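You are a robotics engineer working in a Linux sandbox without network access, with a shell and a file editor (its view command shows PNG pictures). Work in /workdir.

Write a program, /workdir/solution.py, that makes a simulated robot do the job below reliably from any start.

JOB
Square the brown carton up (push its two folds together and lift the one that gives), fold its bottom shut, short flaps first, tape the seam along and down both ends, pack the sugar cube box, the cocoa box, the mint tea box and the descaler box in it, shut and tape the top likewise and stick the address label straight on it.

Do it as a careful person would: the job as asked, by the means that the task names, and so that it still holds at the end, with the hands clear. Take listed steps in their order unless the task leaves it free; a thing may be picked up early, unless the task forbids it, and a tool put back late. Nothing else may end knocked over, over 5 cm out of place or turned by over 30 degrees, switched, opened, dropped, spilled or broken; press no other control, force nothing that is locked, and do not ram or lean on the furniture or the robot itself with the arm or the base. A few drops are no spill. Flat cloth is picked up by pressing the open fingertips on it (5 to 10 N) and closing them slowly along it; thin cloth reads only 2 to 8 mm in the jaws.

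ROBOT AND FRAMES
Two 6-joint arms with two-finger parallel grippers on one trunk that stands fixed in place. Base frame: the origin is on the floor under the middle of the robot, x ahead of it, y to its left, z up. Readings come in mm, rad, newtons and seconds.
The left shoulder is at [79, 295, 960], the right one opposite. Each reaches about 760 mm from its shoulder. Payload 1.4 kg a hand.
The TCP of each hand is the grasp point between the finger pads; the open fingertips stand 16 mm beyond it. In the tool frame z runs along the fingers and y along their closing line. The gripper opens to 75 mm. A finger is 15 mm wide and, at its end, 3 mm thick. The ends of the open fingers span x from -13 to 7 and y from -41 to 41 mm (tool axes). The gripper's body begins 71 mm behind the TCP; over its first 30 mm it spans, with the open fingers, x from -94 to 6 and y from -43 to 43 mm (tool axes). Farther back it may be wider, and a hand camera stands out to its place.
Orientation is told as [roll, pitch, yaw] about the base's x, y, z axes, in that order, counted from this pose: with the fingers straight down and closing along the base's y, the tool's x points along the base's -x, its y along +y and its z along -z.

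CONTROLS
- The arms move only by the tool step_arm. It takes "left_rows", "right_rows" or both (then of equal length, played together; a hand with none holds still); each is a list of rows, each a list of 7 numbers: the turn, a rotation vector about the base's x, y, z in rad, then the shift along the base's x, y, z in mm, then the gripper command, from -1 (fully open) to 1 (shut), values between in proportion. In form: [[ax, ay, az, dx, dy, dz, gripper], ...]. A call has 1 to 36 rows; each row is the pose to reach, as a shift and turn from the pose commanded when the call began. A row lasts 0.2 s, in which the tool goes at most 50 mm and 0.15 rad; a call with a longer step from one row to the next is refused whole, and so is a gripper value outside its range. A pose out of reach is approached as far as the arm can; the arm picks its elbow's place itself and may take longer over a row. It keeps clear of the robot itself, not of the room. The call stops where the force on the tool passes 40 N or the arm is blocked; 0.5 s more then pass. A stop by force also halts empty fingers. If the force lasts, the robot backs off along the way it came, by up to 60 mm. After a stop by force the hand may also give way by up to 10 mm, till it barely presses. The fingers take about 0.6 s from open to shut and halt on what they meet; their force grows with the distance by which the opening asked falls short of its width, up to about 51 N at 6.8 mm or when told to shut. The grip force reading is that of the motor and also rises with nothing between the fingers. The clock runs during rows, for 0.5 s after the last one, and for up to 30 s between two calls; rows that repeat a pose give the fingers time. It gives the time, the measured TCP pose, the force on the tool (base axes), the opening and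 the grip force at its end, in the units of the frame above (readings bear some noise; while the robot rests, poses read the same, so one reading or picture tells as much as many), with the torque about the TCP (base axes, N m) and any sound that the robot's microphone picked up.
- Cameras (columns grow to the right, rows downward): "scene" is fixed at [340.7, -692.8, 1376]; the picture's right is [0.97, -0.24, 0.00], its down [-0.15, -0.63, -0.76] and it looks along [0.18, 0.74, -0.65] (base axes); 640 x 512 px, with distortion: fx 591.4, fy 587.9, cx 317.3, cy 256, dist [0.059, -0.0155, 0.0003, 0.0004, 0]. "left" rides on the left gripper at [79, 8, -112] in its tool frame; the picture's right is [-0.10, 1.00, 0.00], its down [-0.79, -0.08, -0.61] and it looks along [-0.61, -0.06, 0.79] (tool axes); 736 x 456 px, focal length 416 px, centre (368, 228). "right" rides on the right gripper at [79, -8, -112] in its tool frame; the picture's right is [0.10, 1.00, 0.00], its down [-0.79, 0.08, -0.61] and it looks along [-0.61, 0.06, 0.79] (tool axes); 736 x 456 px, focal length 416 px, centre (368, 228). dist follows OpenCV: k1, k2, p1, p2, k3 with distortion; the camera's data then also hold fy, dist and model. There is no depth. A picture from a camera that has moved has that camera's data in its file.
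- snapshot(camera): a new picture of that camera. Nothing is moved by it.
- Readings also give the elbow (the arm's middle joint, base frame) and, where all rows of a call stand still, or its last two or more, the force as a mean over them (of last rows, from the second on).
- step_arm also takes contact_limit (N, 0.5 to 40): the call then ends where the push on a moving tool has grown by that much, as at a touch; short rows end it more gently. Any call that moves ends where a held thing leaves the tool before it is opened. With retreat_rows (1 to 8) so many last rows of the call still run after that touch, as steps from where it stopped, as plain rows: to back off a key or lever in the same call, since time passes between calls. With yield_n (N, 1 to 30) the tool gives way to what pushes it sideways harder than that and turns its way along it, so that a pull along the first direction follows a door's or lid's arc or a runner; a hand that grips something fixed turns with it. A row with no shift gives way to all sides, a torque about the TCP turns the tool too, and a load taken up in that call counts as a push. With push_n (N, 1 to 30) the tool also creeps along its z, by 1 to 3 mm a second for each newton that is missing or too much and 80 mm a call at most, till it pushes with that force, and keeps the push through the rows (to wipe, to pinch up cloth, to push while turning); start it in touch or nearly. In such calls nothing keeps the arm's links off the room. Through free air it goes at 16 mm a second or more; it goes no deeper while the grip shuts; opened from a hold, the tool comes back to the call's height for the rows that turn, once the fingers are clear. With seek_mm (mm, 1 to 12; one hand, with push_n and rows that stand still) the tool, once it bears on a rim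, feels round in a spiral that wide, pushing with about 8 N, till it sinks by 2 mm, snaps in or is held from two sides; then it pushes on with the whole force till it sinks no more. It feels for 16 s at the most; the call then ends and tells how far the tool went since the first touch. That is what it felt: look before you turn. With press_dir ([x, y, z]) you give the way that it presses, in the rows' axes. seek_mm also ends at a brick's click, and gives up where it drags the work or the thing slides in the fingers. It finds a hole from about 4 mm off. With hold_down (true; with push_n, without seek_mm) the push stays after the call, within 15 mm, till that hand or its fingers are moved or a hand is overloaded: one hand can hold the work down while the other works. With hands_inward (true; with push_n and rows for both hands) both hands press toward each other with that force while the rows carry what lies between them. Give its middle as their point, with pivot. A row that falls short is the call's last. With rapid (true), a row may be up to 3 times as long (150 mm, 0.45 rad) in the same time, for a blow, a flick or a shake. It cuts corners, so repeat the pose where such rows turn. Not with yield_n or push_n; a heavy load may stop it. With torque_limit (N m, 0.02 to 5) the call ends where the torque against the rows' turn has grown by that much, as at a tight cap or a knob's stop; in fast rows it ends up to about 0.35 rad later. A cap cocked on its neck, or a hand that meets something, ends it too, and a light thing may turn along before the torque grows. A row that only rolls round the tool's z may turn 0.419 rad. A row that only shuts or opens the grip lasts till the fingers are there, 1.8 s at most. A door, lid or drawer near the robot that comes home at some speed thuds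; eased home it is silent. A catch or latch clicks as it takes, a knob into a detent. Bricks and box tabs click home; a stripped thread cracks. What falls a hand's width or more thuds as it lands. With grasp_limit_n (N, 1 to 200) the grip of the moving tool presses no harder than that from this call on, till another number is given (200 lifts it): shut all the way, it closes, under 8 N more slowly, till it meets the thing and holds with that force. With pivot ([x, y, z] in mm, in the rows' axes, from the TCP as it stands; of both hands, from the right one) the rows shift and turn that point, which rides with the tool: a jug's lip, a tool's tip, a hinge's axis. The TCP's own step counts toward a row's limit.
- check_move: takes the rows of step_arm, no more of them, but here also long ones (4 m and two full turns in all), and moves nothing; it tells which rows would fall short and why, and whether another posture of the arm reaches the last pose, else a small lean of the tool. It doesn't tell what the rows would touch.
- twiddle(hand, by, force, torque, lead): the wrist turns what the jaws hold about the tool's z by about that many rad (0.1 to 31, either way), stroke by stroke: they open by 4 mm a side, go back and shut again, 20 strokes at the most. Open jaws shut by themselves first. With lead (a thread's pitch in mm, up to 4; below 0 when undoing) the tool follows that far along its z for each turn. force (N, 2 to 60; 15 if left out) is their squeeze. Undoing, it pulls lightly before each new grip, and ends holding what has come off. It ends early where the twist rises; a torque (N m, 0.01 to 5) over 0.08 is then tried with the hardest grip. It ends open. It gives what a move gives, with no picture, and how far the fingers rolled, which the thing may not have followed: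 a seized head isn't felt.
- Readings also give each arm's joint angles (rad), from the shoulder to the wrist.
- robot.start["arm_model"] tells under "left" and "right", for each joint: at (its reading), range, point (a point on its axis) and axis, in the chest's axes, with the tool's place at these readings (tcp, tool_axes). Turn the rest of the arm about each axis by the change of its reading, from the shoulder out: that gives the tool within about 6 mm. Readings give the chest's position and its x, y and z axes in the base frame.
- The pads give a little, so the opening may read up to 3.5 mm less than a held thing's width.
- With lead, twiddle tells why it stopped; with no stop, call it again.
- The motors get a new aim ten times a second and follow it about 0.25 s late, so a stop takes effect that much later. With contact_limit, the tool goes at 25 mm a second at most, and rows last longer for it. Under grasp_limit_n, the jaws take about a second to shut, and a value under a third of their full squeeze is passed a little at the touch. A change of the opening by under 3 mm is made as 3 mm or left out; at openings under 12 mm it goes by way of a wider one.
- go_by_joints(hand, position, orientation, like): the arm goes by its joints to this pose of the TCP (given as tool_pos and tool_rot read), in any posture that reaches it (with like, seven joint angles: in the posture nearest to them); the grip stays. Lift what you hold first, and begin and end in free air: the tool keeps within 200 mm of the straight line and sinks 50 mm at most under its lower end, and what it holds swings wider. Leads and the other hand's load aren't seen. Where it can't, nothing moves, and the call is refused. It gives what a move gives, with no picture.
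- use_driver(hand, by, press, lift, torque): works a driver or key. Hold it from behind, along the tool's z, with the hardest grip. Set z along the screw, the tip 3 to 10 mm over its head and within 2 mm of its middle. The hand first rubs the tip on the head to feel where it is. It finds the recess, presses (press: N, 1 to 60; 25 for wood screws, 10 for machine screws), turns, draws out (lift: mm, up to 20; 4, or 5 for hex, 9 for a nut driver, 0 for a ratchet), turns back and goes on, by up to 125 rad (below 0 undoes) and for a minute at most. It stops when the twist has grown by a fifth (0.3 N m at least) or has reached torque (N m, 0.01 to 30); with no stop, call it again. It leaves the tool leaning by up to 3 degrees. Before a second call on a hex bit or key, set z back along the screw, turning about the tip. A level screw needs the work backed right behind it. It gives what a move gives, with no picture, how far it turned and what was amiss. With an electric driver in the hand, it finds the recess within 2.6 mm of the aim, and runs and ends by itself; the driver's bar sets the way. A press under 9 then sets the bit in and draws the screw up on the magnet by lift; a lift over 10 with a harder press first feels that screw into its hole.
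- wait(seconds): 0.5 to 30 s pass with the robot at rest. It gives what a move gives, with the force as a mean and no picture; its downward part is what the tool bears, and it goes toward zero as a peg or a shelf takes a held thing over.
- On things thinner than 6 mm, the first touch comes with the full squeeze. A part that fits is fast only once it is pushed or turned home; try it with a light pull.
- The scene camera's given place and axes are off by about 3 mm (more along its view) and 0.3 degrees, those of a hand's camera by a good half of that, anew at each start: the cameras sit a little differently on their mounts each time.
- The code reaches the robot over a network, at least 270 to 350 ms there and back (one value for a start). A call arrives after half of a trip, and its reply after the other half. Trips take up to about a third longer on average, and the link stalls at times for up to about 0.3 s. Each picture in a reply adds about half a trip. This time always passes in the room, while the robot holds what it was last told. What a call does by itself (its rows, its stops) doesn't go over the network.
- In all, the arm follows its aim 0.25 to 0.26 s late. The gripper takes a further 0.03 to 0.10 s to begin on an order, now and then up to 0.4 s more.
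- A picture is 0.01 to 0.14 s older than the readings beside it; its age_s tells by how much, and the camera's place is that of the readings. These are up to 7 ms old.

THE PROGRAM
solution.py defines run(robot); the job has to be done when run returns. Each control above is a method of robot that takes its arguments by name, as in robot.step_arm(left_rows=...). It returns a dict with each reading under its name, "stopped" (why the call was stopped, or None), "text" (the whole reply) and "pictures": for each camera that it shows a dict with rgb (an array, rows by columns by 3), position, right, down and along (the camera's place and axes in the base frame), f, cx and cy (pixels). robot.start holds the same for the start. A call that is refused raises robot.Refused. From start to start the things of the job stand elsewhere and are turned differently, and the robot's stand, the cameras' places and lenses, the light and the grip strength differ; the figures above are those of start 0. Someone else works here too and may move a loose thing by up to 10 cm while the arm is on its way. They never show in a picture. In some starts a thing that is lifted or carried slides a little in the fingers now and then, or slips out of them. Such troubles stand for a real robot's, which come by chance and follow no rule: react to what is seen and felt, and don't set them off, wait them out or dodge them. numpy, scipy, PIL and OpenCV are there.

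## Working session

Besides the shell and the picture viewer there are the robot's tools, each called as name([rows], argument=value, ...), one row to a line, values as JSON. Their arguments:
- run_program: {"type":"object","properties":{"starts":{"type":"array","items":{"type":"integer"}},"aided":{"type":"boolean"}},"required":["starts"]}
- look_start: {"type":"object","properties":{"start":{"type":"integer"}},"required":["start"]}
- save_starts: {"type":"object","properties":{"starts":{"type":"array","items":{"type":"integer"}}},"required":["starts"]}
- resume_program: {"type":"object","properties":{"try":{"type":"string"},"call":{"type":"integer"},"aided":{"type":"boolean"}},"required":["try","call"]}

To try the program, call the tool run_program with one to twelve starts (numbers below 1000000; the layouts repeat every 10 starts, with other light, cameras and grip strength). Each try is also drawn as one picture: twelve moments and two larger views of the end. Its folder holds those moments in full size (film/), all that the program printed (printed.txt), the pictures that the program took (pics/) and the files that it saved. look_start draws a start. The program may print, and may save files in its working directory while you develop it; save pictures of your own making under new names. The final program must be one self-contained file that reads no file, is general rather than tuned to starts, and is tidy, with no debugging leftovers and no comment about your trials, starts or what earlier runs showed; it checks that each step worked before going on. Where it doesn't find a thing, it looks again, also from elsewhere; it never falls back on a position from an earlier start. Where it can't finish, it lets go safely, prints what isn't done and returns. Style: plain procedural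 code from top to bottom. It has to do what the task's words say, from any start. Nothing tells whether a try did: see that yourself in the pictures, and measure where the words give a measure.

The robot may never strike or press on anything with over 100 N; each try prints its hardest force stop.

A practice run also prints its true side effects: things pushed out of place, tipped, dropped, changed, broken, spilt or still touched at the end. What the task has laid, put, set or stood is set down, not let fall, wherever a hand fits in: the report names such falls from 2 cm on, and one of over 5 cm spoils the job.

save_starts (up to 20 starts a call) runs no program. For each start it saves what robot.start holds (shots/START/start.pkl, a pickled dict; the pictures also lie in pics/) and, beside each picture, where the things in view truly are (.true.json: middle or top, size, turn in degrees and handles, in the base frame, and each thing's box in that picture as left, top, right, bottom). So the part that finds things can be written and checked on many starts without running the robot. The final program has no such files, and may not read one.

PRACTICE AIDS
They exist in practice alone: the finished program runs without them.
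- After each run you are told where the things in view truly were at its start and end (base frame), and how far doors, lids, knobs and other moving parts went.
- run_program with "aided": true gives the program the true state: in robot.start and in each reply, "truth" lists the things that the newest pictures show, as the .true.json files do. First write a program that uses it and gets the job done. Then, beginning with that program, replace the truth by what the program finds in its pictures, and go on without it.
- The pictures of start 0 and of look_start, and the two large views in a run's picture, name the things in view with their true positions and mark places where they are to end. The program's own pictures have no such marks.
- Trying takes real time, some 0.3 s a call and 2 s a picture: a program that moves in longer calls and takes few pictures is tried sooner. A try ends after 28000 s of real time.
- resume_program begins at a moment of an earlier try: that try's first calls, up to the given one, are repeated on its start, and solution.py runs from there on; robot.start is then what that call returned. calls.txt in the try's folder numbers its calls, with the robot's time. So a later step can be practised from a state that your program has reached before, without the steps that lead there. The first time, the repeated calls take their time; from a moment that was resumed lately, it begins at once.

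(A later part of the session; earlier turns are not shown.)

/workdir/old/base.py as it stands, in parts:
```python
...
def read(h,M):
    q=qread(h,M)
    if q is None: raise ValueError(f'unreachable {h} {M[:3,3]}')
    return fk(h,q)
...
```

```bash
cd /workdir; python3 build.py; wc -l final.py core.py sight.py steps.py main.py; sed -n 382,524p steps.py
```

```text
2979 lines; too long: []
  2978 final.py
   306 core.py
   404 sight.py
   634 steps.py
    64 main.py
  4386 total
#### Taping
# The hand's pose in the gun's frame: for taping, and turned about for carrying it.
TAPE_GRASP=pose([-190,32.5,-7],DOWN@Rz(PI))
def carry_grasp(tilt=35): return pose([-190-tilt*0.186,32.5,-7],Ry(-rad(tilt))@DOWN)
def rolled(grasp,roll):
    """A grasp turned about the handle, to reach farther out. The gun turns with it as the fingers shut."""
    return pose([0,32.5,0],Rx(roll))@pose([0,-32.5,0])@grasp@pose([0,0,-16*abs(roll)])
def take_gun(grasp,roll=0.):
    inspect('tape gun','right',[-165,45,0],330)
    P=G.things['tape gun']@rolled(grasp,roll); travel({'right':50},right=shift(P,EZ*70))
    move(15,right=shift(P,EZ*12)); settle('right'); move(5,right=P); settle('right'); grip('right',0)
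    require(17<width('right')<27,'the fingers did not get the handle')
    hold('right','tape gun',grasp,GUN_BALLS); G.weight['right']=(4.5,ap(inv(grasp),[-125,50,0])); move(8,right=shift(P,EZ*40))
def gun_fitness(place,grasps,points): return fitness('right',50,(shift(place@grasp,EZ*z) for grasp in grasps for z in(0,70)),points)
def carry_gun(place):
    """Take the gun to a place by a grasp that is within reach at both ends, or else halfway there."""
    points=np.r_[surroundings('tape gun'),cloud(panels(G.carton))]; source=G.things['tape gun']
    ways=list(product((0,0.15,-0.15,0.3,-0.3,0.45,-0.45),[carry_grasp(tilt) for tilt in(35,20,50,5)]+[TAPE_GRASP]))
    def ratings(way):
        roll,grasp=way
        for A,held in((source,rolled(grasp,roll)),(place,grasp)): yield from(2*rating for rating in gun_fitness(A,[held],points))
    if min(ratings(best(ways,ratings)))<-5: place=blend(source,place,0.5)
    roll,grasp=best(ways,ratings); log('  carry',roll,grasp[:3,2]); take_gun(grasp,roll); lay('right',place)
def turn_gun():
    """Lay the gun so that it can be taken for taping."""
    home=G.homes['tape gun']; points=surroundings('tape gun'); others=np.r_[points,cloud(panels(G.carton))]
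    if min(gun_fitness(G.things['tape gun'],[TAPE_GRASP],points))>0.5: return
    options=sorted(product(range(0,-101,-20),[-25],rad(range(20,81,6))),key=lambda x: 60*x[2]-x[0])
    def ratings(place):
        yield from gun_fitness(place,(TAPE_GRASP,carry_grasp()),points); yield from spaced(ap(place,GUN_SOLIDS),others,50)
    carry_gun(best((slid(home,*x,HUB) for x in options),ratings))
def return_gun():
    home=G.homes['tape gun']
    if alike(G.things['tape gun'],home,15,0.1): return
    carry_gun(home); park(); find('tape gun')
    require(alike(G.things['tape gun'],home,25,0.17),'the tape gun is not back in its place')
def gun_pose(M,y,z,lean):
    """The gun with its roller at (y, z) over the carton's seam and its handle leaning toward the left end."""
    x=-EZ*np.cos(lean)-EY*np.sin(lean); up=EZ*np.sin(lean)-EY*np.cos(lean)
    return M@pose([0,y,z],np.c_[x,up,np.cross(x,up)])
def roller_pose(M,grasp,y,z,lean,force=(0,0)): return press('right',gun_pose(M,y,z,lean)@grasp,M[:3,:3]@np.r_[0,force],inv(grasp)[:3,3])
def straddle_pose(M,y,z,force=0.): return press('left',tip(ap(M,[0,y,z]),M[:3,:3]@facing(-PI/2,0.55),NAIL),-EZ*force)
def aside_pose(M): return toward('left',tip(ap(M,[100,30,100]),facing(-PI/2,1.1)),M[:3,0]*40)
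def steady_pose(M,z,force=0.): return press('left',tip(ap(M,[55,-8,z]),facing(-1.6,1.28)),-EZ*force)
def steady(M):
    """Bear down on the carton: harder while it is empty, and less hard where the arm counts that as being blocked."""
    for force in np.array([1,0.8,0.6])*(12 if M[2,3]>TABLE+100 else 8):
        try: move(8,hold=1,left=[steady_pose(M,58),steady_pose(M,58,force)]); return
        except Trouble: continue
def gun_gap(P,guns):
    """Least distance from the left arm, with its hand at P, to the gun in any of these poses."""
    if room('left',P)<0: return -99.
    return min(balls_gap(links('left',angles('left',P)),np.c_[ap(gun,GUN_BALLS[:,:3]),GUN_BALLS[:,3]]) for gun in guns)
# How far the gun leans at the far edge, and on the far end, where its blade must stay off the wall.
GUN_LEAN,WALL_LEAN=rad(57),rad(62)
def place_for_taping():
    """Bring the carton to where the long flaps can be rolled down and the seam taped."""
    points=surroundings(); others=surroundings('tape gun'); on_flaps=middle()[2,3]>TABLE+100
    def ratings(M):
        yield reachable('right',roller_pose(M,TAPE_GRASP,121,1,WALL_LEAN,(-5,0)))*3
        yield reachable('left',steady_pose(M,58,12)); yield (gun_gap(steady_pose(M,58),[gun_pose(M,y,58,GUN_LEAN) for y in(92,123)])-12-4*G.tries)/24
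        if on_flaps: yield shove_reach('right',M,[(1.2,0.7),(1.2,0.9),(1.2,1.15)])
        guns=[gun_pose(M,*at) for at in((-150,16,0),(-119,6,0),(-100,64,0),(92,64,GUN_LEAN),(121,1,GUN_LEAN),(139,1,rad(30)))]
        yield from fitness('right',22,[P@TAPE_GRASP for P in guns]+[keep_pose(M,90)],others)
        yield from fitness('left',40,[steady_pose(M,52),aside_pose(M),straddle_pose(M,45,118),straddle_pose(M,45,52,13)],points)
        yield from fitness('left',40,(roll_pose(M,side,a,back) for side in(1,-1) for a,back in((0,50),(0,0),(rad(78),0),(rad(47),60))),points)
        yield from spaced(panels(placed(M)),points); yield from spaced([part for P in guns for part in ap(P,GUN_SOLIDS)],others,12)
    station(places(505,-100,middle()[2,3],[145,140,135,150,130]),ratings)
def sight_gun():
    """The grasp by which the right hand truly holds the gun, from where the left camera sees the tape over its roller."""
    grasp=G.held['right'].grasp; p=snap('left'); p['open']=arm_shadow(p,'left',joints('left'))==0; p=without(p,panels(G.carton))
    across=np.arange(-60,61); pixels=project(p,ap(here('right')@inv(grasp),[[(x,-10,z) for z in across] for x in range(-60,1,4)]))
    profile=(lookup(p['open'],pixels)*(lookup(coloured(p,'tape'),pixels)-0.5)).mean(0); score=np.convolve(profile,np.ones(49),'same')
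    aside=across[score.argmax()]; log('  gun aside',aside,'score %.1f'%score.max())
    require(score.max()>5 and abs(aside-4)<22,'the tape gun has slid in the fingers'); return shift(grasp,-EZ*aside)
def straddle(M):
    """Hold both long flaps down with the left hand, one under each finger."""
    settle('left'); move(10,left=straddle_pose(M,45,100)); settle('left')
    for z,force,opening in((88,1,72),(78,4,64),(68,7,54),(60,9,45),(54,11,38),(52,13,34)): move(8,openings={'left':opening},left=straddle_pose(M,45,z,force))
    see_carton(G.outcomes[0],retreat=False); x,_,z=ap(inv(middle())@here('left'),NAIL); log('  straddle',x,z)
    require(abs(x)<17 and z<60,'the fingers do not hold both long flaps down')
def run_gun():
    """Hold the long flaps down, run the gun up one end, along the seam and down the other end, and cut."""
    M=middle(); grasp=G.held['right'].grasp; push=5; down=8; tail=6; line=steer=0.
    def roller(*at): return roller_pose(shift(M,M[:3,0]*(line+steer)),grasp,*at)
    def found(): return ap(inv(M)@here('right'),inv(grasp)[:3,3])
    def roll(stride,*stages):
        """Take the roller through these stages, steer it back toward its line, and tell where it has got to."""
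        nonlocal steer
        move(stride,0.04,1,right=[roller(*at) for at in stages]); steer=np.clip(steer+0.6*(line-found()[0]),-15,15); log('  roll',found(),round(steer))
        return found()[1:]
    def round_edge(start,lean,depth):
        """Feel the roller on round an edge until it is this deep under the face that it leaves, whose angle from upright is start."""
        def normal(a): return np.array([np.sin(a),np.cos(a)])
        place=first=found()[1:]; lead=6
        for _ in range(18):
            sunk=(first-place)@normal(start)
            if sunk>depth: return place
            a=start+np.arccos(np.clip(1-(sunk-1)/17,0,1)); onward=normal(a+PI/2)
            force=0.5*onward-3.5*normal(min(a+0.3*(sunk>3),start+PI/2)); before=place; place=roll(8,(*(place+lead*onward),lean,force))
            lead=lead+4 if(place-before)@onward<2.5 else 6
        raise Trouble('the roller does not go round an edge')
    expect(folded(upper_flaps(G.carton),SHUT),G.carton)
    travel({'left':75},right=toward('right',roller(-140,60,0),EZ*45),left=straddle_pose(M,45,118)); grasp=sight_gun()
    move(15,right=[roller(-150,z,0) for z in(60,tail+10)]); confirm_carton(); straddle(M); M=middle(); listen()
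    # The tape rips off its roll as long as it is being laid, and snaps where it parts.
    for line,force in((0,push),(0,6.5),(11,6),(-11,6)):
        steer=0.; move(10,right=roller(-128,tail,0)); settle('right',point=inv(grasp)[:3,3])
        roll(4,(-119,tail,0),*[(-119,tail,0,(force,0))]*2); log('  touch',found())
        if 'rip' in listen(): break
    else: raise Trouble('the tape does not catch on the carton')
    roll(4,(-119,42,0,(push,0))); top=round_edge(-PI/2,0,20)[1]; sounds=[listen()]
    for y in(-70,-40,-10): roll(5,(y,top,0,(0,-down)))
    # The tape now holds the flaps. The left hand makes way, and steadies the carton from behind the gun.
    move(10,left=[straddle_pose(M,45,50,4),straddle_pose(M,45,52),straddle_pose(M,60,85)]); travel({'left':0},left=aside_pose(M))
    for part in np.linspace(0,1,13)[1:].reshape(3,4): roll(5,*[(95*t-10,top,GUN_LEAN*t,(0,-down)) for t in part])
    roll(5,(92,top,GUN_LEAN,(0,-push))); move(12,left=[steady_pose(M,z) for z in(90,64)]); settle('left'); steady(M)
    round_edge(0,GUN_LEAN,4); sounds.append(listen()); log('  far')
    roll(5,(122,35,WALL_LEAN)); aim=14; y,z=roll(4,(119,31,WALL_LEAN,(-push,0)),(119,aim,WALL_LEAN,(-push,0)))
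    for _ in range(4):
        if z<2 or 'snap' in G.heard: break
        aim-=min(z,10); y,z=roll(4,(119,aim,WALL_LEAN,(-push,0)))
    log('  down',y,z)
    for lean in rad([50,43,36,29,22]):
        if 'snap' not in G.heard: roll(4,(y+max(0,rad(42)-lean)*26,z,lean,(-3,0)))
    sounds.append(listen().partition('snap')[0]); log('  sounds',sounds)
    G.rips=[0 if 'snap' in sound else sound.count('rip') for sound in sounds]
    move(6,right=roller(y+18,z,rad(30))); move(12,left=[steady_pose(M,z) for z in(58,85)]); park('left'); move(12,right=roller(y+25,z+90,rad(30)))
def far_tail():
    """How far the left camera sees the tape go down the carton's far end."""
    M=middle(); p=overlook('left',ap(M,[0,108,20]),230,0,0.7); park()
    if p is None: return 0
    strips=[share(p,'tape',[ap(M,block((-12,108,z),(12,108.2,z+4)))]) for z in range(44,-30,-4)]; log('  tail',np.array(strips))
    return 4+4*np.argmin(np.greater([*strips,0],0.4))
def tape():
    """Tape the seam at the upper end of the carton, and see that the tape lies on it."""
    if not any(G.rips):
        turn_gun(); place_for_taping(); take_gun(TAPE_GRASP); run_gun(); lay('right',G.held['right'].source)
    review(folded(upper_flaps(G.carton),SHUT)); scene=snap('scene'); (near,along,far),G.rips=G.rips,[0,0,0]
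    seam=[share(scene,'tape',[ap(middle(),block((-12,y,52),(12,y+15,52.2)))]) for y in range(-97,90,15)]; log('  seam',np.array(seam))
    require(near and along>5,'the tape did not run off in one piece'); require(min(seam)>0.3,'the tape does not cover the seam')
    require(far>1 or far and far_tail()>30,'the tape does not go down the far end')
```

```bash
cd /workdir; cat > lint.py <<'EOF'
import ast,sys,builtins
src=open('final.py').read(); t=ast.parse(src)
loads={n.id for n in ast.walk(t) if isinstance(n,ast.Name) and isinstance(n.ctx,ast.Load)}
top=set()
for n in t.body:
    if isinstance(n,(ast.FunctionDef,ast.ClassDef)): top.add(n.name)
    elif isinstance(n,(ast.Import,ast.ImportFrom)): top|={(a.asname or a.name).split('.')[0] for a in n.names}
    else: top|={x.id for x in ast.walk(n) if isinstance(x,ast.Name) and isinstance(x.ctx,ast.Store)}
print('unused top',sorted(top-loads))
allstores={n.id for n in ast.walk(t) if isinstance(n,ast.Name) and isinstance(n.ctx,ast.Store)}|{n.name for n in ast.walk(t) if isinstance(n,(ast.FunctionDef,ast.ClassDef))}|{a.arg for n in ast.walk(t) if isinstance(n,ast.arguments) for a in n.args+n.kwonlyargs+[x for x in(n.vararg,n.kwarg) if x]}|{n.name for n in ast.walk(t) if isinstance(n,ast.ExceptHandler) and n.name}
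print('undefined',sorted(loads-top-allstores-set(dir(builtins))))
for f in ast.walk(t):
    if isinstance(f,ast.FunctionDef):
        st={x.id for x in ast.walk(f) if isinstance(x,ast.Name) and isinstance(x.ctx,ast.Store)}|{a.arg for a in f.args.args}|{x.name for x in ast.walk(f) if isinstance(x,ast.FunctionDef) and x is not f}
        ld={x.id for x in ast.walk(f) if isinstance(x,ast.Name) and isinstance(x.ctx,ast.Load)}
        u=st-ld-{'_'}
        if u: print(f.name,f.lineno,u)
attrs_s={x.attr for x in ast.walk(t) if isinstance(x,ast.Attribute) and isinstance(x.value,ast.Name) and x.value.id=='G' and isinstance(x.ctx,ast.Store)}
attrs_l={x.attr for x in ast.walk(t) if isinstance(x,ast.Attribute) and isinstance(x.value,ast.Name) and x.value.id=='G' and isinstance(x.ctx,ast.Load)}
print('G stored only',attrs_s-attrs_l)
EOF
python3 lint.py; grep -n -i -E "open\(|truth|DEV|pickle|log\(|print\(|start [0-9]|trial" final.py | head -20; head -60 final.py
```

```text
unused top []
undefined []
G stored only set()
1044:    profile = cv2.remap(np.log(balanced(p, 0.8).sum(2) + 0.6), at[..., 0], at[..., 1], cv2.INTER_LINEAR)
2966:            print(f'Could not {name}: {trouble}.')
2976:        print('Not done:', ', '.join(name for name, *_ in JOB[done:]))
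2978:    print('The carton is packed, taped and labelled.')
"""Make up the brown carton, pack the four boxes in it, tape it shut and label it.

Lengths are in mm, angles in rad and forces in N. Poses are 4 x 4 matrices in the base frame.
"""

from functools import lru_cache
from itertools import product
from types import SimpleNamespace

import cv2
import numpy as np
from scipy.optimize import least_squares
from scipy.sparse.csgraph import dijkstra
from scipy.spatial import ConvexHull
from scipy.spatial.distance import cdist
from scipy.spatial.transform import Rotation

# All that the program knows of the robot and of the things on the table.
G = SimpleNamespace()


class Trouble(Exception):
    """A step has not gone as it should."""


def require(condition, complaint):
    if not condition:
        raise Trouble(complaint)


# ==== Geometry ========================================================================================================

PI = np.pi
EX, EY, EZ = np.eye(3)
TABLE = 750.0
CORNERS = np.array(list(product((0.0, 1.0), repeat=3)))
rad = np.radians
norm = np.linalg.norm


def rot(v):
    return cv2.Rodrigues(np.asarray(v, float))[0]


def rotvec(R):
    return Rotation.from_matrix(R).as_rotvec()


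def Rx(a):
    c, s = np.cos(a), np.sin(a)
    return np.array([[1, 0, 0], [0, c, -s], [0, s, c]])


def Ry(a):
    c, s = np.cos(a), np.sin(a)
    return np.array([[c, 0, s], [0, 1, 0], [-s, 0, c]])


def Rz(a):
    c, s = np.cos(a), np.sin(a)
```

```bash
cd /workdir; cp final.py solution.py; cp final.py final_v1.py
```

```text
(no output)
```

run_program(starts=[1000,1001,1002,1003,1004,1005,1006,1007,1008,1009])

```text
start 1000: the program ran to its end; ended at 1772 s after 667 calls; force stops 0; side effects: none; picture: runs/159_start1000/film.png
truly, at the start (base frame, mm): brown carton middle [504.0, -58.0, 752.0], turned -106.0 degrees; sugar cube box middle [401.0, 209.0, 768.0], turned -18.0 degrees; brown carton inside top [461.0, -46.0, 828.0], turned -106.0 degrees; cocoa box middle [410.0, 299.0, 770.0], turned -9.0 degrees; mint tea box middle [548.0, 166.0, 770.0], turned -7.0 degrees; descaler box middle [545.0, 283.0, 765.0], turned -19.0 degrees; address label middle [659.0, 215.0, 825.0], turned -108.0 degrees; brown carton back bottom flap middle [376.0, -177.0, 761.0], turned to 0.0 degrees (shut 90.0, open 0.0); brown carton front bottom flap middle [418.0, -33.0, 752.0], turned to 0.0 degrees (shut 90.0, open 0.0); brown carton left bottom flap middle [431.0, -6.0, 758.0], turned to 0.0 degrees (shut 90.0, open 0.0); brown carton right bottom flap middle [372.0, -207.0, 754.0], turned to -0.0 degrees (shut 90.0, open 0.0); brown carton back wall middle [462.0, -202.0, 761.0], turned to 178.0 degrees (shut 90.0, open 0.0); brown carton left wall middle [512.0, -29.0, 758.0], turned to 2.0 degrees (shut 90.0, open 0.0); brown carton right wall middle [453.0, -231.0, 754.0], turned to 2.0 degrees (shut 90.0, open 0.0); brown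 carton back top flap middle [547.0, -227.0, 761.0], turned to 0.0 degrees (shut 90.0, open 0.0); brown carton left top flap middle [594.0, -53.0, 758.0], turned to 0.0 degrees (shut 90.0, open 0.0)
truly, at the end (base frame, mm): brown carton middle [556.0, -35.0, 802.0], turned -38.0 degrees; address label middle [487.0, -131.0, 855.0], turned -128.0 degrees; teal t-shirt middle [488.0, 542.0, 799.0], its own corners (two of the hem, then the upper outer ends) [[495.0, 450.0, 758.0], [470.0, 553.0, 757.0], [612.0, 462.0, 767.0], [428.0, 475.0, 756.0]], the middle of its top edge [519.0, 651.0, 759.0], 12% lying open; kit crate middle [510.0, 551.0, 792.0], turned 0.0 degrees; red tape gun middle [503.0, -403.0, 779.0], turned -5.0 degrees
truly, parts that move: brown carton back bottom flap turns from 90 (shut) to 0 (open) degrees: 0 at the start, -1.5 to 90.6 on the way, 90 at the end; brown carton front bottom flap turns from 90 (shut) to 0 (open) degrees: 0 at the start, -1.5 to 90.5 on the way, 90 at the end; brown carton left bottom flap turns from 90 (shut) to 0 (open) degrees: 0 at the start, 0 to 163.1 on the way, 89.7 at the end; brown carton right bottom flap turns from 90 (shut) to 0 (open) degrees: -0 at the start, -0 to 164.8 on the way, 89.7 at the end; brown carton back wall turns from 90 (shut) to 0 (open) degrees: 178 at the start, 45 to 178 on the way, 90.8 at the end; brown carton left wall turns from 90 (shut) to 0 (open) degrees: 2 at the start, 2 to 135 on the way, 89.2 at the end; brown carton right wall turns from 90 (shut) to 0 (open) degrees: 2 at the start, 2 to 135 on the way, 89.2 at the end; brown carton back top flap turns from 90 (shut) to 0 (open) degrees: 0 at the start, -0.9 to 90.3 on the way, 90.1 at the end
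The carton is packed, taped and labelled.

start 1001: the program ran to its end; ended at 1750 s after 640 calls; force stops 0; side effects: none; picture: runs/159_start1001/film.png
truly, at the start (base frame, mm): brown carton middle [526.0, 3.0, 752.0], turned -111.0 degrees; sugar cube box middle [404.0, 217.0, 768.0], turned -25.0 degrees; brown carton inside top [485.0, 19.0, 828.0], turned -111.0 degrees; cocoa box middle [395.0, 318.0, 770.0], turned 11.0 degrees; mint tea box middle [541.0, 225.0, 770.0], turned 28.0 degrees; descaler box middle [549.0, 333.0, 765.0], turned -4.0 degrees; address label middle [646.0, 282.0, 825.0], turned -89.0 degrees; brown carton back bottom flap middle [390.0, -106.0, 761.0], turned to 0.0 degrees (shut 90.0, open 0.0); brown carton right bottom flap middle [383.0, -135.0, 754.0], turned to -0.0 degrees (shut 90.0, open 0.0); brown carton front bottom flap middle [443.0, 34.0, 752.0], turned to 0.0 degrees (shut 90.0, open 0.0); brown carton back wall middle [473.0, -137.0, 761.0], turned to 178.0 degrees (shut 90.0, open 0.0); brown carton left bottom flap middle [458.0, 61.0, 758.0], turned to 0.0 degrees (shut 90.0, open 0.0); teal t-shirt middle [488.0, 592.0, 799.0], its own corners (two of the hem, then the upper outer ends) [[495.0, 500.0, 758.0], [470.0, 603.0, 757.0], [612.0, 512.0, 767.0], [428.0, 525.0, 756.0]], the middle of its top edge [519.0, 701.0, 759.0], 12% lying open; brown carton left wall middle [537.0, 31.0, 758.0], turned to 2.0 degrees (shut 90.0, open 0.0); kit crate middle [510.0, 601.0, 792.0], turned 0.0 degrees; brown carton back top flap middle [556.0, -169.0, 761.0], turned to 0.0 degrees (shut 90.0, open 0.0)
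truly, at the end (base frame, mm): brown carton middle [570.0, -42.0, 802.0], turned -39.0 degrees; address label middle [500.0, -124.0, 855.0], turned -129.0 degrees; red tape gun middle [490.0, -332.0, 779.0], turned -5.0 degrees; teal t-shirt middle [488.0, 592.0, 799.0], its own corners (two of the hem, then the upper outer ends) [[495.0, 500.0, 758.0], [470.0, 603.0, 757.0], [612.0, 512.0, 767.0], [428.0, 525.0, 756.0]], the middle of its top edge [519.0, 701.0, 759.0], 12% lying open
truly, parts that move: brown carton back bottom flap turns from 90 (shut) to 0 (open) degrees: 0 at the start, -0.4 to 90.6 on the way, 90 at the end; brown carton right bottom flap turns from 90 (shut) to 0 (open) degrees: -0 at the start, -0 to 163.6 on the way, 89.7 at the end; brown carton front bottom flap turns from 90 (shut) to 0 (open) degrees: 0 at the start, 0 to 90.6 on the way, 90 at the end; brown carton back wall turns from 90 (shut) to 0 (open) degrees: 178 at the start, 45 to 178 on the way, 90.8 at the end; brown carton left bottom flap turns from 90 (shut) to 0 (open) degrees: 0 at the start, 0 to 164.3 on the way, 89.7 at the end; brown carton left wall turns from 90 (shut) to 0 (open) degrees: 2 at the start, 2 to 135 on the way, 89.2 at the end; brown carton back top flap turns from 90 (shut) to 0 (open) degrees: 0 at the start, -0.3 to 90.3 on the way, 90.1 at the end; brown carton front top flap turns from 90 (shut) to 0 (open) degrees: 0 at the start, -0.5 to 90.3 on the way, 90.1 at the end
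The carton is packed, taped and labelled.

start 1002: the program ran to its end; ended at 1841 s after 713 calls; force stops 0; side effects: none; picture: runs/159_start1002/film.png
truly, at the start (base frame, mm): brown carton middle [455.0, 44.0, 752.0], turned -90.0 degrees; sugar cube box middle [360.0, 244.0, 768.0], turned 0.0 degrees; brown carton inside top [410.0, 44.0, 828.0], turned -90.0 degrees; cocoa box middle [360.0, 344.0, 770.0], turned 0.0 degrees; mint tea box middle [485.0, 244.0, 770.0], turned 0.0 degrees; descaler box middle [485.0, 344.0, 765.0], turned 0.0 degrees; address label middle [614.0, 269.0, 825.0], turned -90.0 degrees; brown carton front bottom flap middle [366.0, 44.0, 752.0], turned to 0.0 degrees (shut 90.0, open 0.0); brown carton left bottom flap middle [370.0, 74.0, 758.0], turned to 0.0 degrees (shut 90.0, open 0.0); brown carton back bottom flap middle [366.0, -106.0, 761.0], turned to 0.0 degrees (shut 90.0, open 0.0); brown carton right bottom flap middle [370.0, -136.0, 754.0], turned to -0.0 degrees (shut 90.0, open 0.0); brown carton left wall middle [455.0, 74.0, 758.0], turned to 2.0 degrees (shut 90.0, open 0.0); brown carton back wall middle [455.0, -106.0, 761.0], turned to 178.0 degrees (shut 90.0, open 0.0); brown carton right wall middle [455.0, -136.0, 754.0], turned to 2.0 degrees (shut 90.0, open 0.0); brown carton left top flap middle [540.0, 74.0, 758.0], turned to 0.0 degrees (shut 90.0, open 0.0); brown carton front top flap middle [544.0, 44.0, 752.0], turned to 0.0 degrees (shut 90.0, open 0.0)
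truly, at the end (base frame, mm): brown carton middle [571.0, -50.0, 802.0], turned -38.0 degrees; address label middle [504.0, -139.0, 855.0], turned -127.0 degrees; teal t-shirt middle [438.0, 592.0, 799.0], its own corners (two of the hem, then the upper outer ends) [[445.0, 500.0, 758.0], [420.0, 603.0, 757.0], [562.0, 512.0, 767.0], [378.0, 525.0, 756.0]], the middle of its top edge [469.0, 701.0, 759.0], 12% lying open; kit crate middle [460.0, 601.0, 792.0], turned 0.0 degrees; red tape gun middle [478.0, -335.0, 779.0], turned 0.0 degrees
truly, parts that move: brown carton front bottom flap turns from 90 (shut) to 0 (open) degrees: 0 at the start, -1.1 to 90.6 on the way, 90 at the end; brown carton left bottom flap turns from 90 (shut) to 0 (open) degrees: 0 at the start, 0 to 165.5 on the way, 89.7 at the end; brown carton back bottom flap turns from 90 (shut) to 0 (open) degrees: 0 at the start, 0 to 90.6 on the way, 90 at the end; brown carton right bottom flap turns from 90 (shut) to 0 (open) degrees: -0 at the start, -0 to 164.8 on the way, 89.7 at the end; brown carton left wall turns from 90 (shut) to 0 (open) degrees: 2 at the start, 2 to 135 on the way, 89.2 at the end; brown carton back wall turns from 90 (shut) to 0 (open) degrees: 178 at the start, 45 to 178 on the way, 90.8 at the end; brown carton right wall turns from 90 (shut) to 0 (open) degrees: 2 at the start, 2 to 135 on the way, 89.2 at the end; brown carton left top flap turns from 90 (shut) to 0 (open) degrees: 0 at the start, -123.9 to 132.1 on the way, 89.8 at the end
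Could not tape the seam: the tape did not run off in one piece.
The carton is packed, taped and labelled.

start 1003: the program ran to its end; ended at 1873 s after 668 calls; force stops 0; side effects: none; picture: runs/159_start1003/film.png
truly, at the start (base frame, mm): brown carton middle [481.0, -40.0, 752.0], turned -99.0 degrees; sugar cube box middle [356.0, 161.0, 768.0], turned -14.0 degrees; brown carton inside top [437.0, -33.0, 828.0], turned -99.0 degrees; cocoa box middle [366.0, 269.0, 770.0], turned -18.0 degrees; mint tea box middle [470.0, 143.0, 770.0], turned -1.0 degrees; descaler box middle [480.0, 221.0, 765.0], turned 7.0 degrees; address label middle [599.0, 174.0, 825.0], turned -95.0 degrees; brown carton back bottom flap middle [370.0, -175.0, 761.0], turned to 0.0 degrees (shut 90.0, open 0.0); brown carton front bottom flap middle [393.0, -27.0, 752.0], turned to 0.0 degrees (shut 90.0, open 0.0); brown carton right bottom flap middle [370.0, -205.0, 754.0], turned to -0.0 degrees (shut 90.0, open 0.0); brown carton left bottom flap middle [401.0, 3.0, 758.0], turned to 0.0 degrees (shut 90.0, open 0.0); brown carton back wall middle [458.0, -188.0, 761.0], turned to 178.0 degrees (shut 90.0, open 0.0); brown carton right wall middle [454.0, -218.0, 754.0], turned to 2.0 degrees (shut 90.0, open 0.0); brown carton left wall middle [485.0, -10.0, 758.0], turned to 2.0 degrees (shut 90.0, open 0.0); brown carton back top flap middle [546.0, -201.0, 761.0], turned to 0.0 degrees (shut 90.0, open 0.0); brown carton right top flap middle [538.0, -231.0, 754.0], turned to -0.0 degrees (shut 90.0, open 0.0)
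truly, at the end (base frame, mm): brown carton middle [531.0, -39.0, 802.0], turned -43.0 degrees; address label middle [458.0, -123.0, 855.0], turned -132.0 degrees; teal t-shirt middle [438.0, 492.0, 799.0], its own corners (two of the hem, then the upper outer ends) [[445.0, 400.0, 758.0], [420.0, 503.0, 757.0], [561.0, 412.0, 767.0], [378.0, 425.0, 756.0]], the middle of its top edge [469.0, 601.0, 759.0], 12% lying open; kit crate middle [460.0, 501.0, 792.0], turned 0.0 degrees
truly, parts that move: brown carton back bottom flap turns from 90 (shut) to 0 (open) degrees: 0 at the start, 0 to 90.6 on the way, 90 at the end; brown carton front bottom flap turns from 90 (shut) to 0 (open) degrees: 0 at the start, -0.7 to 90.4 on the way, 90 at the end; brown carton right bottom flap turns from 90 (shut) to 0 (open) degrees: -0 at the start, -0 to 165.3 on the way, 89.7 at the end; brown carton left bottom flap turns from 90 (shut) to 0 (open) degrees: 0 at the start, 0 to 164.7 on the way, 89.7 at the end; brown carton back wall turns from 90 (shut) to 0 (open) degrees: 178 at the start, 45 to 178 on the way, 90.8 at the end; brown carton right wall turns from 90 (shut) to 0 (open) degrees: 2 at the start, 2 to 135 on the way, 89.2 at the end; brown carton left wall turns from 90 (shut) to 0 (open) degrees: 2 at the start, 2 to 135 on the way, 89.2 at the end; brown carton back top flap turns from 90 (shut) to 0 (open) degrees: 0 at the start, -0.8 to 90.3 on the way, 89.9 at the end
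The carton is packed, taped and labelled.

start 1004: the program ran to its end; ended at 610 s after 230 calls; force stops 0; side effects: none; picture: runs/159_start1004/film.png
truly, at the start (base frame, mm): brown carton middle [405.0, -56.0, 752.0], turned -90.0 degrees; sugar cube box middle [310.0, 144.0, 768.0], turned 0.0 degrees; brown carton inside top [360.0, -56.0, 828.0], turned -90.0 degrees; cocoa box middle [310.0, 244.0, 770.0], turned 0.0 degrees; mint tea box middle [435.0, 144.0, 770.0], turned 0.0 degrees; descaler box middle [435.0, 244.0, 765.0], turned 0.0 degrees; address label middle [564.0, 169.0, 825.0], turned -90.0 degrees; brown carton left bottom flap middle [320.0, -26.0, 758.0], turned to 0.0 degrees (shut 90.0, open 0.0); brown carton front bottom flap middle [316.0, -56.0, 752.0], turned to 0.0 degrees (shut 90.0, open 0.0); brown carton left wall middle [405.0, -26.0, 758.0], turned to 2.0 degrees (shut 90.0, open 0.0); brown carton back bottom flap middle [316.0, -206.0, 761.0], turned to 0.0 degrees (shut 90.0, open 0.0); brown carton right bottom flap middle [320.0, -236.0, 754.0], turned to -0.0 degrees (shut 90.0, open 0.0); brown carton back wall middle [405.0, -206.0, 761.0], turned to 178.0 degrees (shut 90.0, open 0.0); brown carton left top flap middle [490.0, -26.0, 758.0], turned to 0.0 degrees (shut 90.0, open 0.0); brown carton front top flap middle [494.0, -56.0, 752.0], turned to 0.0 degrees (shut 90.0, open 0.0); brown carton right wall middle [405.0, -236.0, 754.0], turned to 2.0 degrees (shut 90.0, open 0.0)
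truly, at the end (base frame, mm): brown carton middle [364.0, 26.0, 859.0], turned -84.0 degrees; sugar cube box middle [310.0, 144.0, 768.0], turned 0.0 degrees; brown carton inside top [407.0, 30.0, 937.0], turned -84.0 degrees; cocoa box middle [310.0, 244.0, 770.0], turned 0.0 degrees; address label middle [566.0, 179.0, 825.0], turned -93.0 degrees; teal t-shirt middle [388.0, 492.0, 799.0], its own corners (two of the hem, then the upper outer ends) [[395.0, 400.0, 758.0], [370.0, 503.0, 757.0], [511.0, 412.0, 767.0], [328.0, 425.0, 756.0]], the middle of its top edge [419.0, 601.0, 759.0], 12% lying open; kit crate middle [410.0, 501.0, 792.0], turned 0.0 degrees; brown carton left bottom flap middle [377.0, 122.0, 971.0], turned to 0.0 degrees (shut 90.0, open 0.0); red tape gun middle [429.0, -431.0, 779.0], turned 0.0 degrees
truly, parts that move: brown carton left bottom flap turns from 90 (shut) to 0 (open) degrees: 0 at the start, 0 to 0 on the way, 0 at the end; brown carton front bottom flap turns from 90 (shut) to 0 (open) degrees: 0 at the start, 0 to 0.2 on the way, 0 at the end; brown carton left wall turns from 90 (shut) to 0 (open) degrees: 2 at the start, 2 to 135 on the way, 80.7 at the end; brown carton back bottom flap turns from 90 (shut) to 0 (open) degrees: 0 at the start, 0 to 0 on the way, 0 at the end; brown carton right bottom flap turns from 90 (shut) to 0 (open) degrees: -0 at the start, -0 to -0 on the way, -0 at the end; brown carton back wall turns from 90 (shut) to 0 (open) degrees: 178 at the start, 45 to 178 on the way, 99.3 at the end; brown carton left top flap turns from 90 (shut) to 0 (open) degrees: 0 at the start, 0 to 23.3 on the way, 8.9 at the end; brown carton front top flap turns from 90 (shut) to 0 (open) degrees: 0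 at the start, -0.2 to 0.8 on the way, 0.8 at the end
Could not turn the bottom up: the carton is not to be seen.
Could not turn the bottom up: the carton is not to be seen.
Could not turn the bottom up: the carton is not to be seen.
Could not turn the bottom up: the carton is not to be seen.
Could not turn the bottom up: the carton is not to be seen.
Not done: turn the bottom up, fold the short bottom flaps, fold the far long flap, fold the near long flap, turn the tape gun, tape the seam, lay the carton down, stand the carton up, splay the short top flaps, pack the sugar cube box, pack the cocoa box, pack the mint tea box, pack the descaler box, fold the short top flaps, fold the far long flap, fold the near long flap, turn the tape gun, tape the seam, put the tape gun back, peel the label off, stick the label on

start 1005: the program ran to its end; ended at 717 s after 238 calls; force stops 0; side effects: refill cocoa on the floor; picture: runs/159_start1005/film.png
truly, at the start (base frame, mm): brown carton middle [508.0, -119.0, 752.0], turned -74.0 degrees; sugar cube box middle [424.0, 153.0, 768.0], turned 20.0 degrees; brown carton inside top [465.0, -131.0, 828.0], turned -74.0 degrees; cocoa box middle [412.0, 259.0, 770.0], turned -13.0 degrees; mint tea box middle [537.0, 156.0, 770.0], turned -15.0 degrees; descaler box middle [534.0, 264.0, 765.0], turned -2.0 degrees; address label middle [668.0, 182.0, 825.0], turned -69.0 degrees; brown carton left bottom flap middle [418.0, -113.0, 758.0], turned to 0.0 degrees (shut 90.0, open 0.0); brown carton front bottom flap middle [423.0, -143.0, 752.0], turned to 0.0 degrees (shut 90.0, open 0.0); brown carton left wall middle [500.0, -90.0, 758.0], turned to 2.0 degrees (shut 90.0, open 0.0);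 brown carton back bottom flap middle [464.0, -287.0, 761.0], turned to 0.0 degrees (shut 90.0, open 0.0); brown carton right bottom flap middle [477.0, -315.0, 754.0], turned to -0.0 degrees (shut 90.0, open 0.0); brown carton back wall middle [550.0, -263.0, 761.0], turned to 178.0 degrees (shut 90.0, open 0.0); brown carton left top flap middle [582.0, -66.0, 758.0], turned to 0.0 degrees (shut 90.0, open 0.0); brown carton front top flap middle [594.0, -94.0, 752.0], turned to 0.0 degrees (shut 90.0, open 0.0); teal t-shirt middle [488.0, 492.0, 799.0], its own corners (two of the hem, then the upper outer ends) [[495.0, 400.0, 758.0], [470.0, 503.0, 757.0], [611.0, 412.0, 767.0], [428.0, 425.0, 756.0]], the middle of its top edge [519.0, 601.0, 759.0], 12% lying open
truly, at the end (base frame, mm): brown carton middle [392.0, 200.0, 876.0], turned 12.0 degrees; cocoa box middle [230.0, 569.0, 20.0], turned -104.0 degrees; mint tea box middle [639.0, 346.0, 770.0], turned -11.0 degrees; descaler box middle [540.0, 364.0, 765.0], turned 8.0 degrees; address label middle [510.0, 403.0, 834.0], turned -117.0 degrees; brown carton back bottom flap middle [363.0, 350.0, 965.0], turned to 1.0 degrees (shut 90.0, open 0.0); brown carton back wall middle [363.0, 351.0, 876.0], turned to 91.0 degrees (shut 90.0, open 0.0); brown carton left bottom flap middle [309.0, 261.0, 930.0], turned to 79.1 degrees (shut 90.0, open 0.0); brown carton left wall middle [273.0, 254.0, 876.0], turned to 89.0 degrees (shut 90.0, open 0.0); teal t-shirt middle [482.0, 506.0, 797.0], its own corners (two of the hem, then the upper outer ends) [[490.0, 412.0, 758.0], [467.0, 516.0, 757.0], [608.0, 423.0, 767.0], [424.0, 438.0, 756.0]], the middle of its top edge [518.0, 614.0, 759.0], 12% lying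 open; brown carton right bottom flap middle [472.0, 295.0, 960.0], turned to 16.0 degrees (shut 90.0, open 0.0); brown carton left top flap middle [272.0, 254.0, 792.0], turned to -0.6 degrees (shut 90.0, open 0.0); kit crate middle [507.0, 513.0, 792.0], turned -1.0 degrees; brown carton right wall middle [482.0, 297.0, 876.0], turned to 89.0 degrees (shut 90.0, open 0.0); brown carton front bottom flap middle [392.0, 199.0, 965.0], turned to -1.0 degrees (shut 90.0, open 0.0); brown carton right top flap middle [481.0, 297.0, 792.0], turned to 0.7 degrees (shut 90.0, open 0.0)
truly, parts that move: brown carton left bottom flap turns from 90 (shut) to 0 (open) degrees: 0 at the start, 0 to 132.1 on the way, 79.1 at the end; brown carton front bottom flap turns from 90 (shut) to 0 (open) degrees: 0 at the start, -8 to 0.1 on the way, -1 at the end; brown carton left wall turns from 90 (shut) to 0 (open) degrees: 2 at the start, 2 to 135 on the way, 89 at the end; brown carton back bottom flap turns from 90 (shut) to 0 (open) degrees: 0 at the start, -0.1 to 3.4 on the way, 1 at the end; brown carton right bottom flap turns from 90 (shut) to 0 (open) degrees: -0 at the start, -0 to 31.3 on the way, 16 at the end; brown carton back wall turns from 90 (shut) to 0 (open) degrees: 178 at the start, 45 to 178 on the way, 91 at the end; brown carton left top flap turns from 90 (shut) to 0 (open) degrees: 0 at the start, -2.1 to 5 on the way, -0.6 at the end; brown carton front top flap turns from 90 (shut) to 0 (open) degrees: 0 at the start, -5.3 to 14.4 on the way, 1.1 at the end
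Could not fold the short bottom flaps: a short flap has not stayed down.
Could not fold the far long flap: a move was cut short (stopped in row 3 (left hand): the held thing left the tool; the commanded pose is now the measured one).
Could not fold the far long flap: the carton is not to be seen.
Could not fold the far long flap: the carton is not to be seen.
Could not fold the far long flap: the carton is not to be seen.
Could not fold the far long flap: the carton is not to be seen.
Not done: fold the far long flap, fold the near long flap, turn the tape gun, tape the seam, lay the carton down, stand the carton up, splay the short top flaps, pack the sugar cube box, pack the cocoa box, pack the mint tea box, pack the descaler box, fold the short top flaps, fold the far long flap, fold the near long flap, turn the tape gun, tape the seam, put the tape gun back, peel the label off, stick the label on

start 1006: the program ran to its end; ended at 1828 s after 686 calls; force stops 0; side effects: none; picture: runs/159_start1006/film.png
truly, at the start (base frame, mm): brown carton middle [404.0, -16.0, 752.0], turned -71.0 degrees; sugar cube box middle [374.0, 192.0, 768.0], turned -26.0 degrees; brown carton inside top [362.0, -31.0, 828.0], turned -71.0 degrees; cocoa box middle [349.0, 291.0, 770.0], turned 20.0 degrees; mint tea box middle [482.0, 179.0, 770.0], turned -5.0 degrees; descaler box middle [480.0, 288.0, 765.0], turned -7.0 degrees; address label middle [618.0, 214.0, 825.0], turned -84.0 degrees; brown carton left bottom flap middle [314.0, -16.0, 758.0], turned to 0.0 degrees (shut 90.0, open 0.0); brown carton front bottom flap middle [320.0, -46.0, 752.0], turned to 0.0 degrees (shut 90.0, open 0.0); brown carton left wall middle [394.0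, 12.0, 758.0], turned to 2.0 degrees (shut 90.0, open 0.0); brown carton back bottom flap middle [370.0, -187.0, 761.0], turned to 0.0 degrees (shut 90.0, open 0.0); brown carton left top flap middle [474.0, 41.0, 758.0], turned to 0.0 degrees (shut 90.0, open 0.0); brown carton front top flap middle [488.0, 13.0, 752.0], turned to 0.0 degrees (shut 90.0, open 0.0); brown carton back wall middle [454.0, -157.0, 761.0], turned to 178.0 degrees (shut 90.0, open 0.0); brown carton right bottom flap middle [384.0, -214.0, 754.0], turned to -0.0 degrees (shut 90.0, open 0.0); brown carton right wall middle [464.0, -186.0, 754.0], turned to 2.0 degrees (shut 90.0, open 0.0)
truly, at the end (base frame, mm): brown carton middle [575.0, -52.0, 802.0], turned -37.0 degrees; address label middle [508.0, -139.0, 855.0], turned -127.0 degrees; teal t-shirt middle [438.0, 542.0, 799.0], its own corners (two of the hem, then the upper outer ends) [[445.0, 450.0, 758.0], [420.0, 553.0, 757.0], [562.0, 462.0, 767.0], [378.0, 475.0, 756.0]], the middle of its top edge [469.0, 651.0, 759.0], 12% lying open; kit crate middle [460.0, 551.0, 792.0], turned 0.0 degrees; red tape gun middle [474.0, -395.0, 779.0], turned -1.0 degrees
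truly, parts that move: brown carton left bottom flap turns from 90 (shut) to 0 (open) degrees: 0 at the start, 0 to 164.7 on the way, 89.7 at the end; brown carton front bottom flap turns from 90 (shut) to 0 (open) degrees: 0 at the start, -0.5 to 90.6 on the way, 90 at the end; brown carton left wall turns from 90 (shut) to 0 (open) degrees: 2 at the start, 2 to 135 on the way, 89.1 at the end; brown carton back bottom flap turns from 90 (shut) to 0 (open) degrees: 0 at the start, 0 to 90.6 on the way, 90 at the end; brown carton left top flap turns from 90 (shut) to 0 (open) degrees: 0 at the start, -121.1 to 132.1 on the way, 89.8 at the end; brown carton front top flap turns from 90 (shut) to 0 (open) degrees: 0 at the start, -0.4 to 90.3 on the way, 90.1 at the end; brown carton back wall turns from 90 (shut) to 0 (open) degrees: 178 at the start, 45 to 178 on the way, 90.9 at the end; brown carton right bottom flap turns from 90 (shut) to 0 (open) degrees: -0 at the start, -0 to 165 on the way, 89.7 at the end
The carton is packed, taped and labelled.

start 1007: the program ran to its end; ended at 1870 s after 697 calls; force stops 0; side effects: none; picture: runs/159_start1007/film.png
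truly, at the start (base frame, mm): brown carton middle [528.0, -33.0, 752.0], turned -98.0 degrees; sugar cube box middle [405.0, 127.0, 768.0], turned 2.0 degrees; brown carton inside top [484.0, -27.0, 828.0], turned -98.0 degrees; cocoa box middle [400.0, 220.0, 770.0], turned -14.0 degrees; mint tea box middle [521.0, 132.0, 770.0], turned -21.0 degrees; descaler box middle [527.0, 240.0, 765.0], turned 16.0 degrees; address label middle [688.0, 152.0, 825.0], turned -100.0 degrees; teal t-shirt middle [488.0, 492.0, 799.0], its own corners (two of the hem, then the upper outer ends) [[495.0, 400.0, 758.0], [470.0, 503.0, 757.0], [611.0, 412.0, 767.0], [428.0, 425.0, 756.0]], the middle of its top edge [519.0, 601.0, 759.0], 12% lying open; brown carton back bottom flap middle [419.0, -169.0, 761.0], turned to 0.0 degrees (shut 90.0, open 0.0); brown carton front bottom flap middle [440.0, -20.0, 752.0], turned to 0.0 degrees (shut 90.0, open 0.0); brown carton right bottom flap middle [418.0, -199.0, 754.0], turned to -0.0 degrees (shut 90.0, open 0.0); brown carton left bottom flap middle [448.0, 9.0, 758.0], turned to 0.0 degrees (shut 90.0, open 0.0); kit crate middle [510.0, 501.0, 792.0], turned 0.0 degrees; brown carton back wall middle [506.0, -181.0, 761.0], turned to 178.0 degrees (shut 90.0, open 0.0); brown carton right wall middle [502.0, -211.0, 754.0], turned to 2.0 degrees (shut 90.0, open 0.0); brown carton left wall middle [532.0, -3.0, 758.0], turned to 2.0 degrees (shut 90.0, open 0.0)
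truly, at the end (base frame, mm): brown carton middle [570.0, -19.0, 802.0], turned -40.0 degrees; address label middle [500.0, -106.0, 855.0], turned -130.0 degrees; teal t-shirt middle [488.0, 492.0, 799.0], its own corners (two of the hem, then the upper outer ends) [[495.0, 400.0, 758.0], [470.0, 503.0, 757.0], [611.0, 412.0, 767.0], [428.0, 425.0, 756.0]], the middle of its top edge [519.0, 601.0, 759.0], 12% lying open; kit crate middle [510.0, 501.0, 792.0], turned 0.0 degrees; red tape gun middle [526.0, -433.0, 779.0], turned 9.0 degrees
truly, parts that move: brown carton back bottom flap turns from 90 (shut) to 0 (open) degrees: 0 at the start, -1.5 to 90.6 on the way, 90 at the end; brown carton front bottom flap turns from 90 (shut) to 0 (open) degrees: 0 at the start, -1.6 to 90.6 on the way, 90 at the end; brown carton right bottom flap turns from 90 (shut) to 0 (open) degrees: -0 at the start, -0 to 162.7 on the way, 89.7 at the end; brown carton left bottom flap turns from 90 (shut) to 0 (open) degrees: 0 at the start, 0 to 163.7 on the way, 89.7 at the end; brown carton back wall turns from 90 (shut) to 0 (open) degrees: 178 at the start, 45 to 178 on the way, 90.8 at the end; brown carton right wall turns from 90 (shut) to 0 (open) degrees: 2 at the start, 2 to 135 on the way, 89.2 at the end; brown carton left wall turns from 90 (shut) to 0 (open) degrees: 2 at the start, 2 to 135 on the way, 89.2 at the end; brown carton back top flap turns from 90 (shut) to 0 (open) degrees: 0 at the start, -1 to 90.3 on the way, 89.9 at the end
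The carton is packed, taped and labelled.

start 1008: the program ran to its end; ended at 1836 s after 675 calls; force stops 0; side effects: none; picture: runs/159_start1008/film.png
truly, at the start (base frame, mm): brown carton middle [417.0, -5.0, 752.0], turned -76.0 degrees; sugar cube box middle [326.0, 263.0, 768.0], turned -11.0 degrees; brown carton inside top [374.0, -16.0, 828.0], turned -76.0 degrees; cocoa box middle [288.0, 351.0, 770.0], turned 13.0 degrees; mint tea box middle [460.0, 238.0, 770.0], turned 13.0 degrees; descaler box middle [415.0, 369.0, 765.0], turned -14.0 degrees; address label middle [554.0, 250.0, 825.0], turned -87.0 degrees; brown carton left bottom flap middle [327.0, 3.0, 758.0], turned to 0.0 degrees (shut 90.0, open 0.0); brown carton front bottom flap middle [331.0, -27.0, 752.0], turned to 0.0 degrees (shut 90.0, open 0.0); brown carton left wall middle [410.0, 24.0, 758.0], turned to 2.0 degrees (shut 90.0, open 0.0); brown carton back bottom flap middle [368.0, -172.0, 761.0], turned to 0.0 degrees (shut 90.0, open 0.0); brown carton left top flap middle [492.0, 45.0, 758.0], turned to 0.0 degrees (shut 90.0, open 0.0); brown carton right bottom flap middle [379.0, -200.0, 754.0], turned to -0.0 degrees (shut 90.0, open 0.0); brown carton back wall middle [454.0, -150.0, 761.0], turned to 178.0 degrees (shut 90.0, open 0.0); brown carton front top flap middle [503.0, 17.0, 752.0], turned to 0.0 degrees (shut 90.0, open 0.0); brown carton right wall middle [461.0, -180.0, 754.0], turned to 2.0 degrees (shut 90.0, open 0.0)
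truly, at the end (base frame, mm): brown carton middle [548.0, -39.0, 802.0], turned -37.0 degrees; address label middle [481.0, -129.0, 855.0], turned -127.0 degrees; teal t-shirt middle [388.0, 592.0, 799.0], its own corners (two of the hem, then the upper outer ends) [[395.0, 500.0, 758.0], [370.0, 603.0, 757.0], [512.0, 512.0, 767.0], [328.0, 525.0, 756.0]], the middle of its top edge [419.0, 701.0, 759.0], 12% lying open; kit crate middle [410.0, 601.0, 792.0], turned 0.0 degrees
truly, parts that move: brown carton left bottom flap turns from 90 (shut) to 0 (open) degrees: 0 at the start, 0 to 164.8 on the way, 89.7 at the end; brown carton front bottom flap turns from 90 (shut) to 0 (open) degrees: 0 at the start, -1.5 to 90.8 on the way, 90 at the end; brown carton left wall turns from 90 (shut) to 0 (open) degrees: 2 at the start, 2 to 135 on the way, 89 at the end; brown carton back bottom flap turns from 90 (shut) to 0 (open) degrees: 0 at the start, 0 to 90.8 on the way, 90 at the end; brown carton left top flap turns from 90 (shut) to 0 (open) degrees: 0 at the start, -124.6 to 132.1 on the way, 89.8 at the end; brown carton right bottom flap turns from 90 (shut) to 0 (open) degrees: -0 at the start, -0 to 163.2 on the way, 89.7 at the end; brown carton back wall turns from 90 (shut) to 0 (open) degrees: 178 at the start, 45 to 178 on the way, 91 at the end; brown carton front top flap turns from 90 (shut) to 0 (open) degrees: 0 at the start, 0 to 90.3 on the way, 90.1 at the end
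Could not square the carton: a pose is out of reach of the right arm.
Could not square the carton: a move was cut short (out of reach).
Could not square the carton: a move was cut short (out of reach).
Could not square the carton: a move was cut short (out of reach).
The carton is packed, taped and labelled.

start 1009: the program ran to its end; ended at 1685 s after 649 calls; force stops 0; side effects: none; picture: runs/159_start1009/film.png
truly, at the start (base frame, mm): brown carton middle [457.0, -44.0, 752.0], turned -97.0 degrees; sugar cube box middle [348.0, 178.0, 768.0], turned -21.0 degrees; brown carton inside top [412.0, -38.0, 828.0], turned -97.0 degrees; cocoa box middle [351.0, 278.0, 770.0], turned 5.0 degrees; mint tea box middle [507.0, 197.0, 770.0], turned -14.0 degrees; descaler box middle [509.0, 302.0, 765.0], turned 36.0 degrees; address label middle [631.0, 236.0, 825.0], turned -85.0 degrees; brown carton left bottom flap middle [376.0, -3.0, 758.0], turned to 0.0 degrees (shut 90.0, open 0.0); brown carton front bottom flap middle [368.0, -32.0, 752.0], turned to 0.0 degrees (shut 90.0, open 0.0); brown carton back bottom flap middle [349.0, -181.0, 761.0], turned to 0.0 degrees (shut 90.0, open 0.0); brown carton left wall middle [460.0, -14.0, 758.0], turned to 2.0 degrees (shut 90.0, open 0.0); brown carton right bottom flap middle [349.0, -211.0, 754.0], turned to -0.0 degrees (shut 90.0, open 0.0); brown carton back wall middle [437.0, -192.0, 761.0], turned to 178.0 degrees (shut 90.0, open 0.0); brown carton right wall middle [433.0, -223.0, 754.0], turned to 2.0 degrees (shut 90.0, open 0.0); brown carton left top flap middle [545.0, -25.0, 758.0], turned to 0.0 degrees (shut 90.0, open 0.0); teal t-shirt middle [438.0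, 542.0, 799.0], its own corners (two of the hem, then the upper outer ends) [[445.0, 450.0, 758.0], [420.0, 553.0, 757.0], [562.0, 462.0, 767.0], [378.0, 475.0, 756.0]], the middle of its top edge [469.0, 651.0, 759.0], 12% lying open
truly, at the end (base frame, mm): brown carton middle [547.0, -45.0, 802.0], turned -38.0 degrees; address label middle [478.0, -136.0, 855.0], turned -128.0 degrees; teal t-shirt middle [438.0, 542.0, 799.0], its own corners (two of the hem, then the upper outer ends) [[445.0, 450.0, 758.0], [420.0, 553.0, 757.0], [562.0, 462.0, 767.0], [378.0, 475.0, 756.0]], the middle of its top edge [469.0, 651.0, 759.0], 12% lying open; kit crate middle [460.0, 551.0, 792.0], turned 0.0 degrees; red tape gun middle [448.0, -398.0, 779.0], turned -2.0 degrees
truly, parts that move: brown carton left bottom flap turns from 90 (shut) to 0 (open) degrees: 0 at the start, 0 to 162.5 on the way, 89.7 at the end; brown carton front bottom flap turns from 90 (shut) to 0 (open) degrees: 0 at the start, -1.9 to 90.5 on the way, 90 at the end; brown carton back bottom flap turns from 90 (shut) to 0 (open) degrees: 0 at the start, -1.7 to 90.5 on the way, 90 at the end; brown carton left wall turns from 90 (shut) to 0 (open) degrees: 2 at the start, 2 to 135 on the way, 89.2 at the end; brown carton right bottom flap turns from 90 (shut) to 0 (open) degrees: -0 at the start, -0 to 159.2 on the way, 89.7 at the end; brown carton back wall turns from 90 (shut) to 0 (open) degrees: 178 at the start, 45 to 178 on the way, 90.8 at the end; brown carton right wall turns from 90 (shut) to 0 (open) degrees: 2 at the start, 2 to 135 on the way, 89.2 at the end; brown carton left top flap turns from 90 (shut) to 0 (open) degrees: 0 at the start, -119.3 to 132.1 on the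 way, 89.7 at the end
Could not pack the descaler box: the descaler box is not where it was.
The carton is packed, taped and labelled.
```

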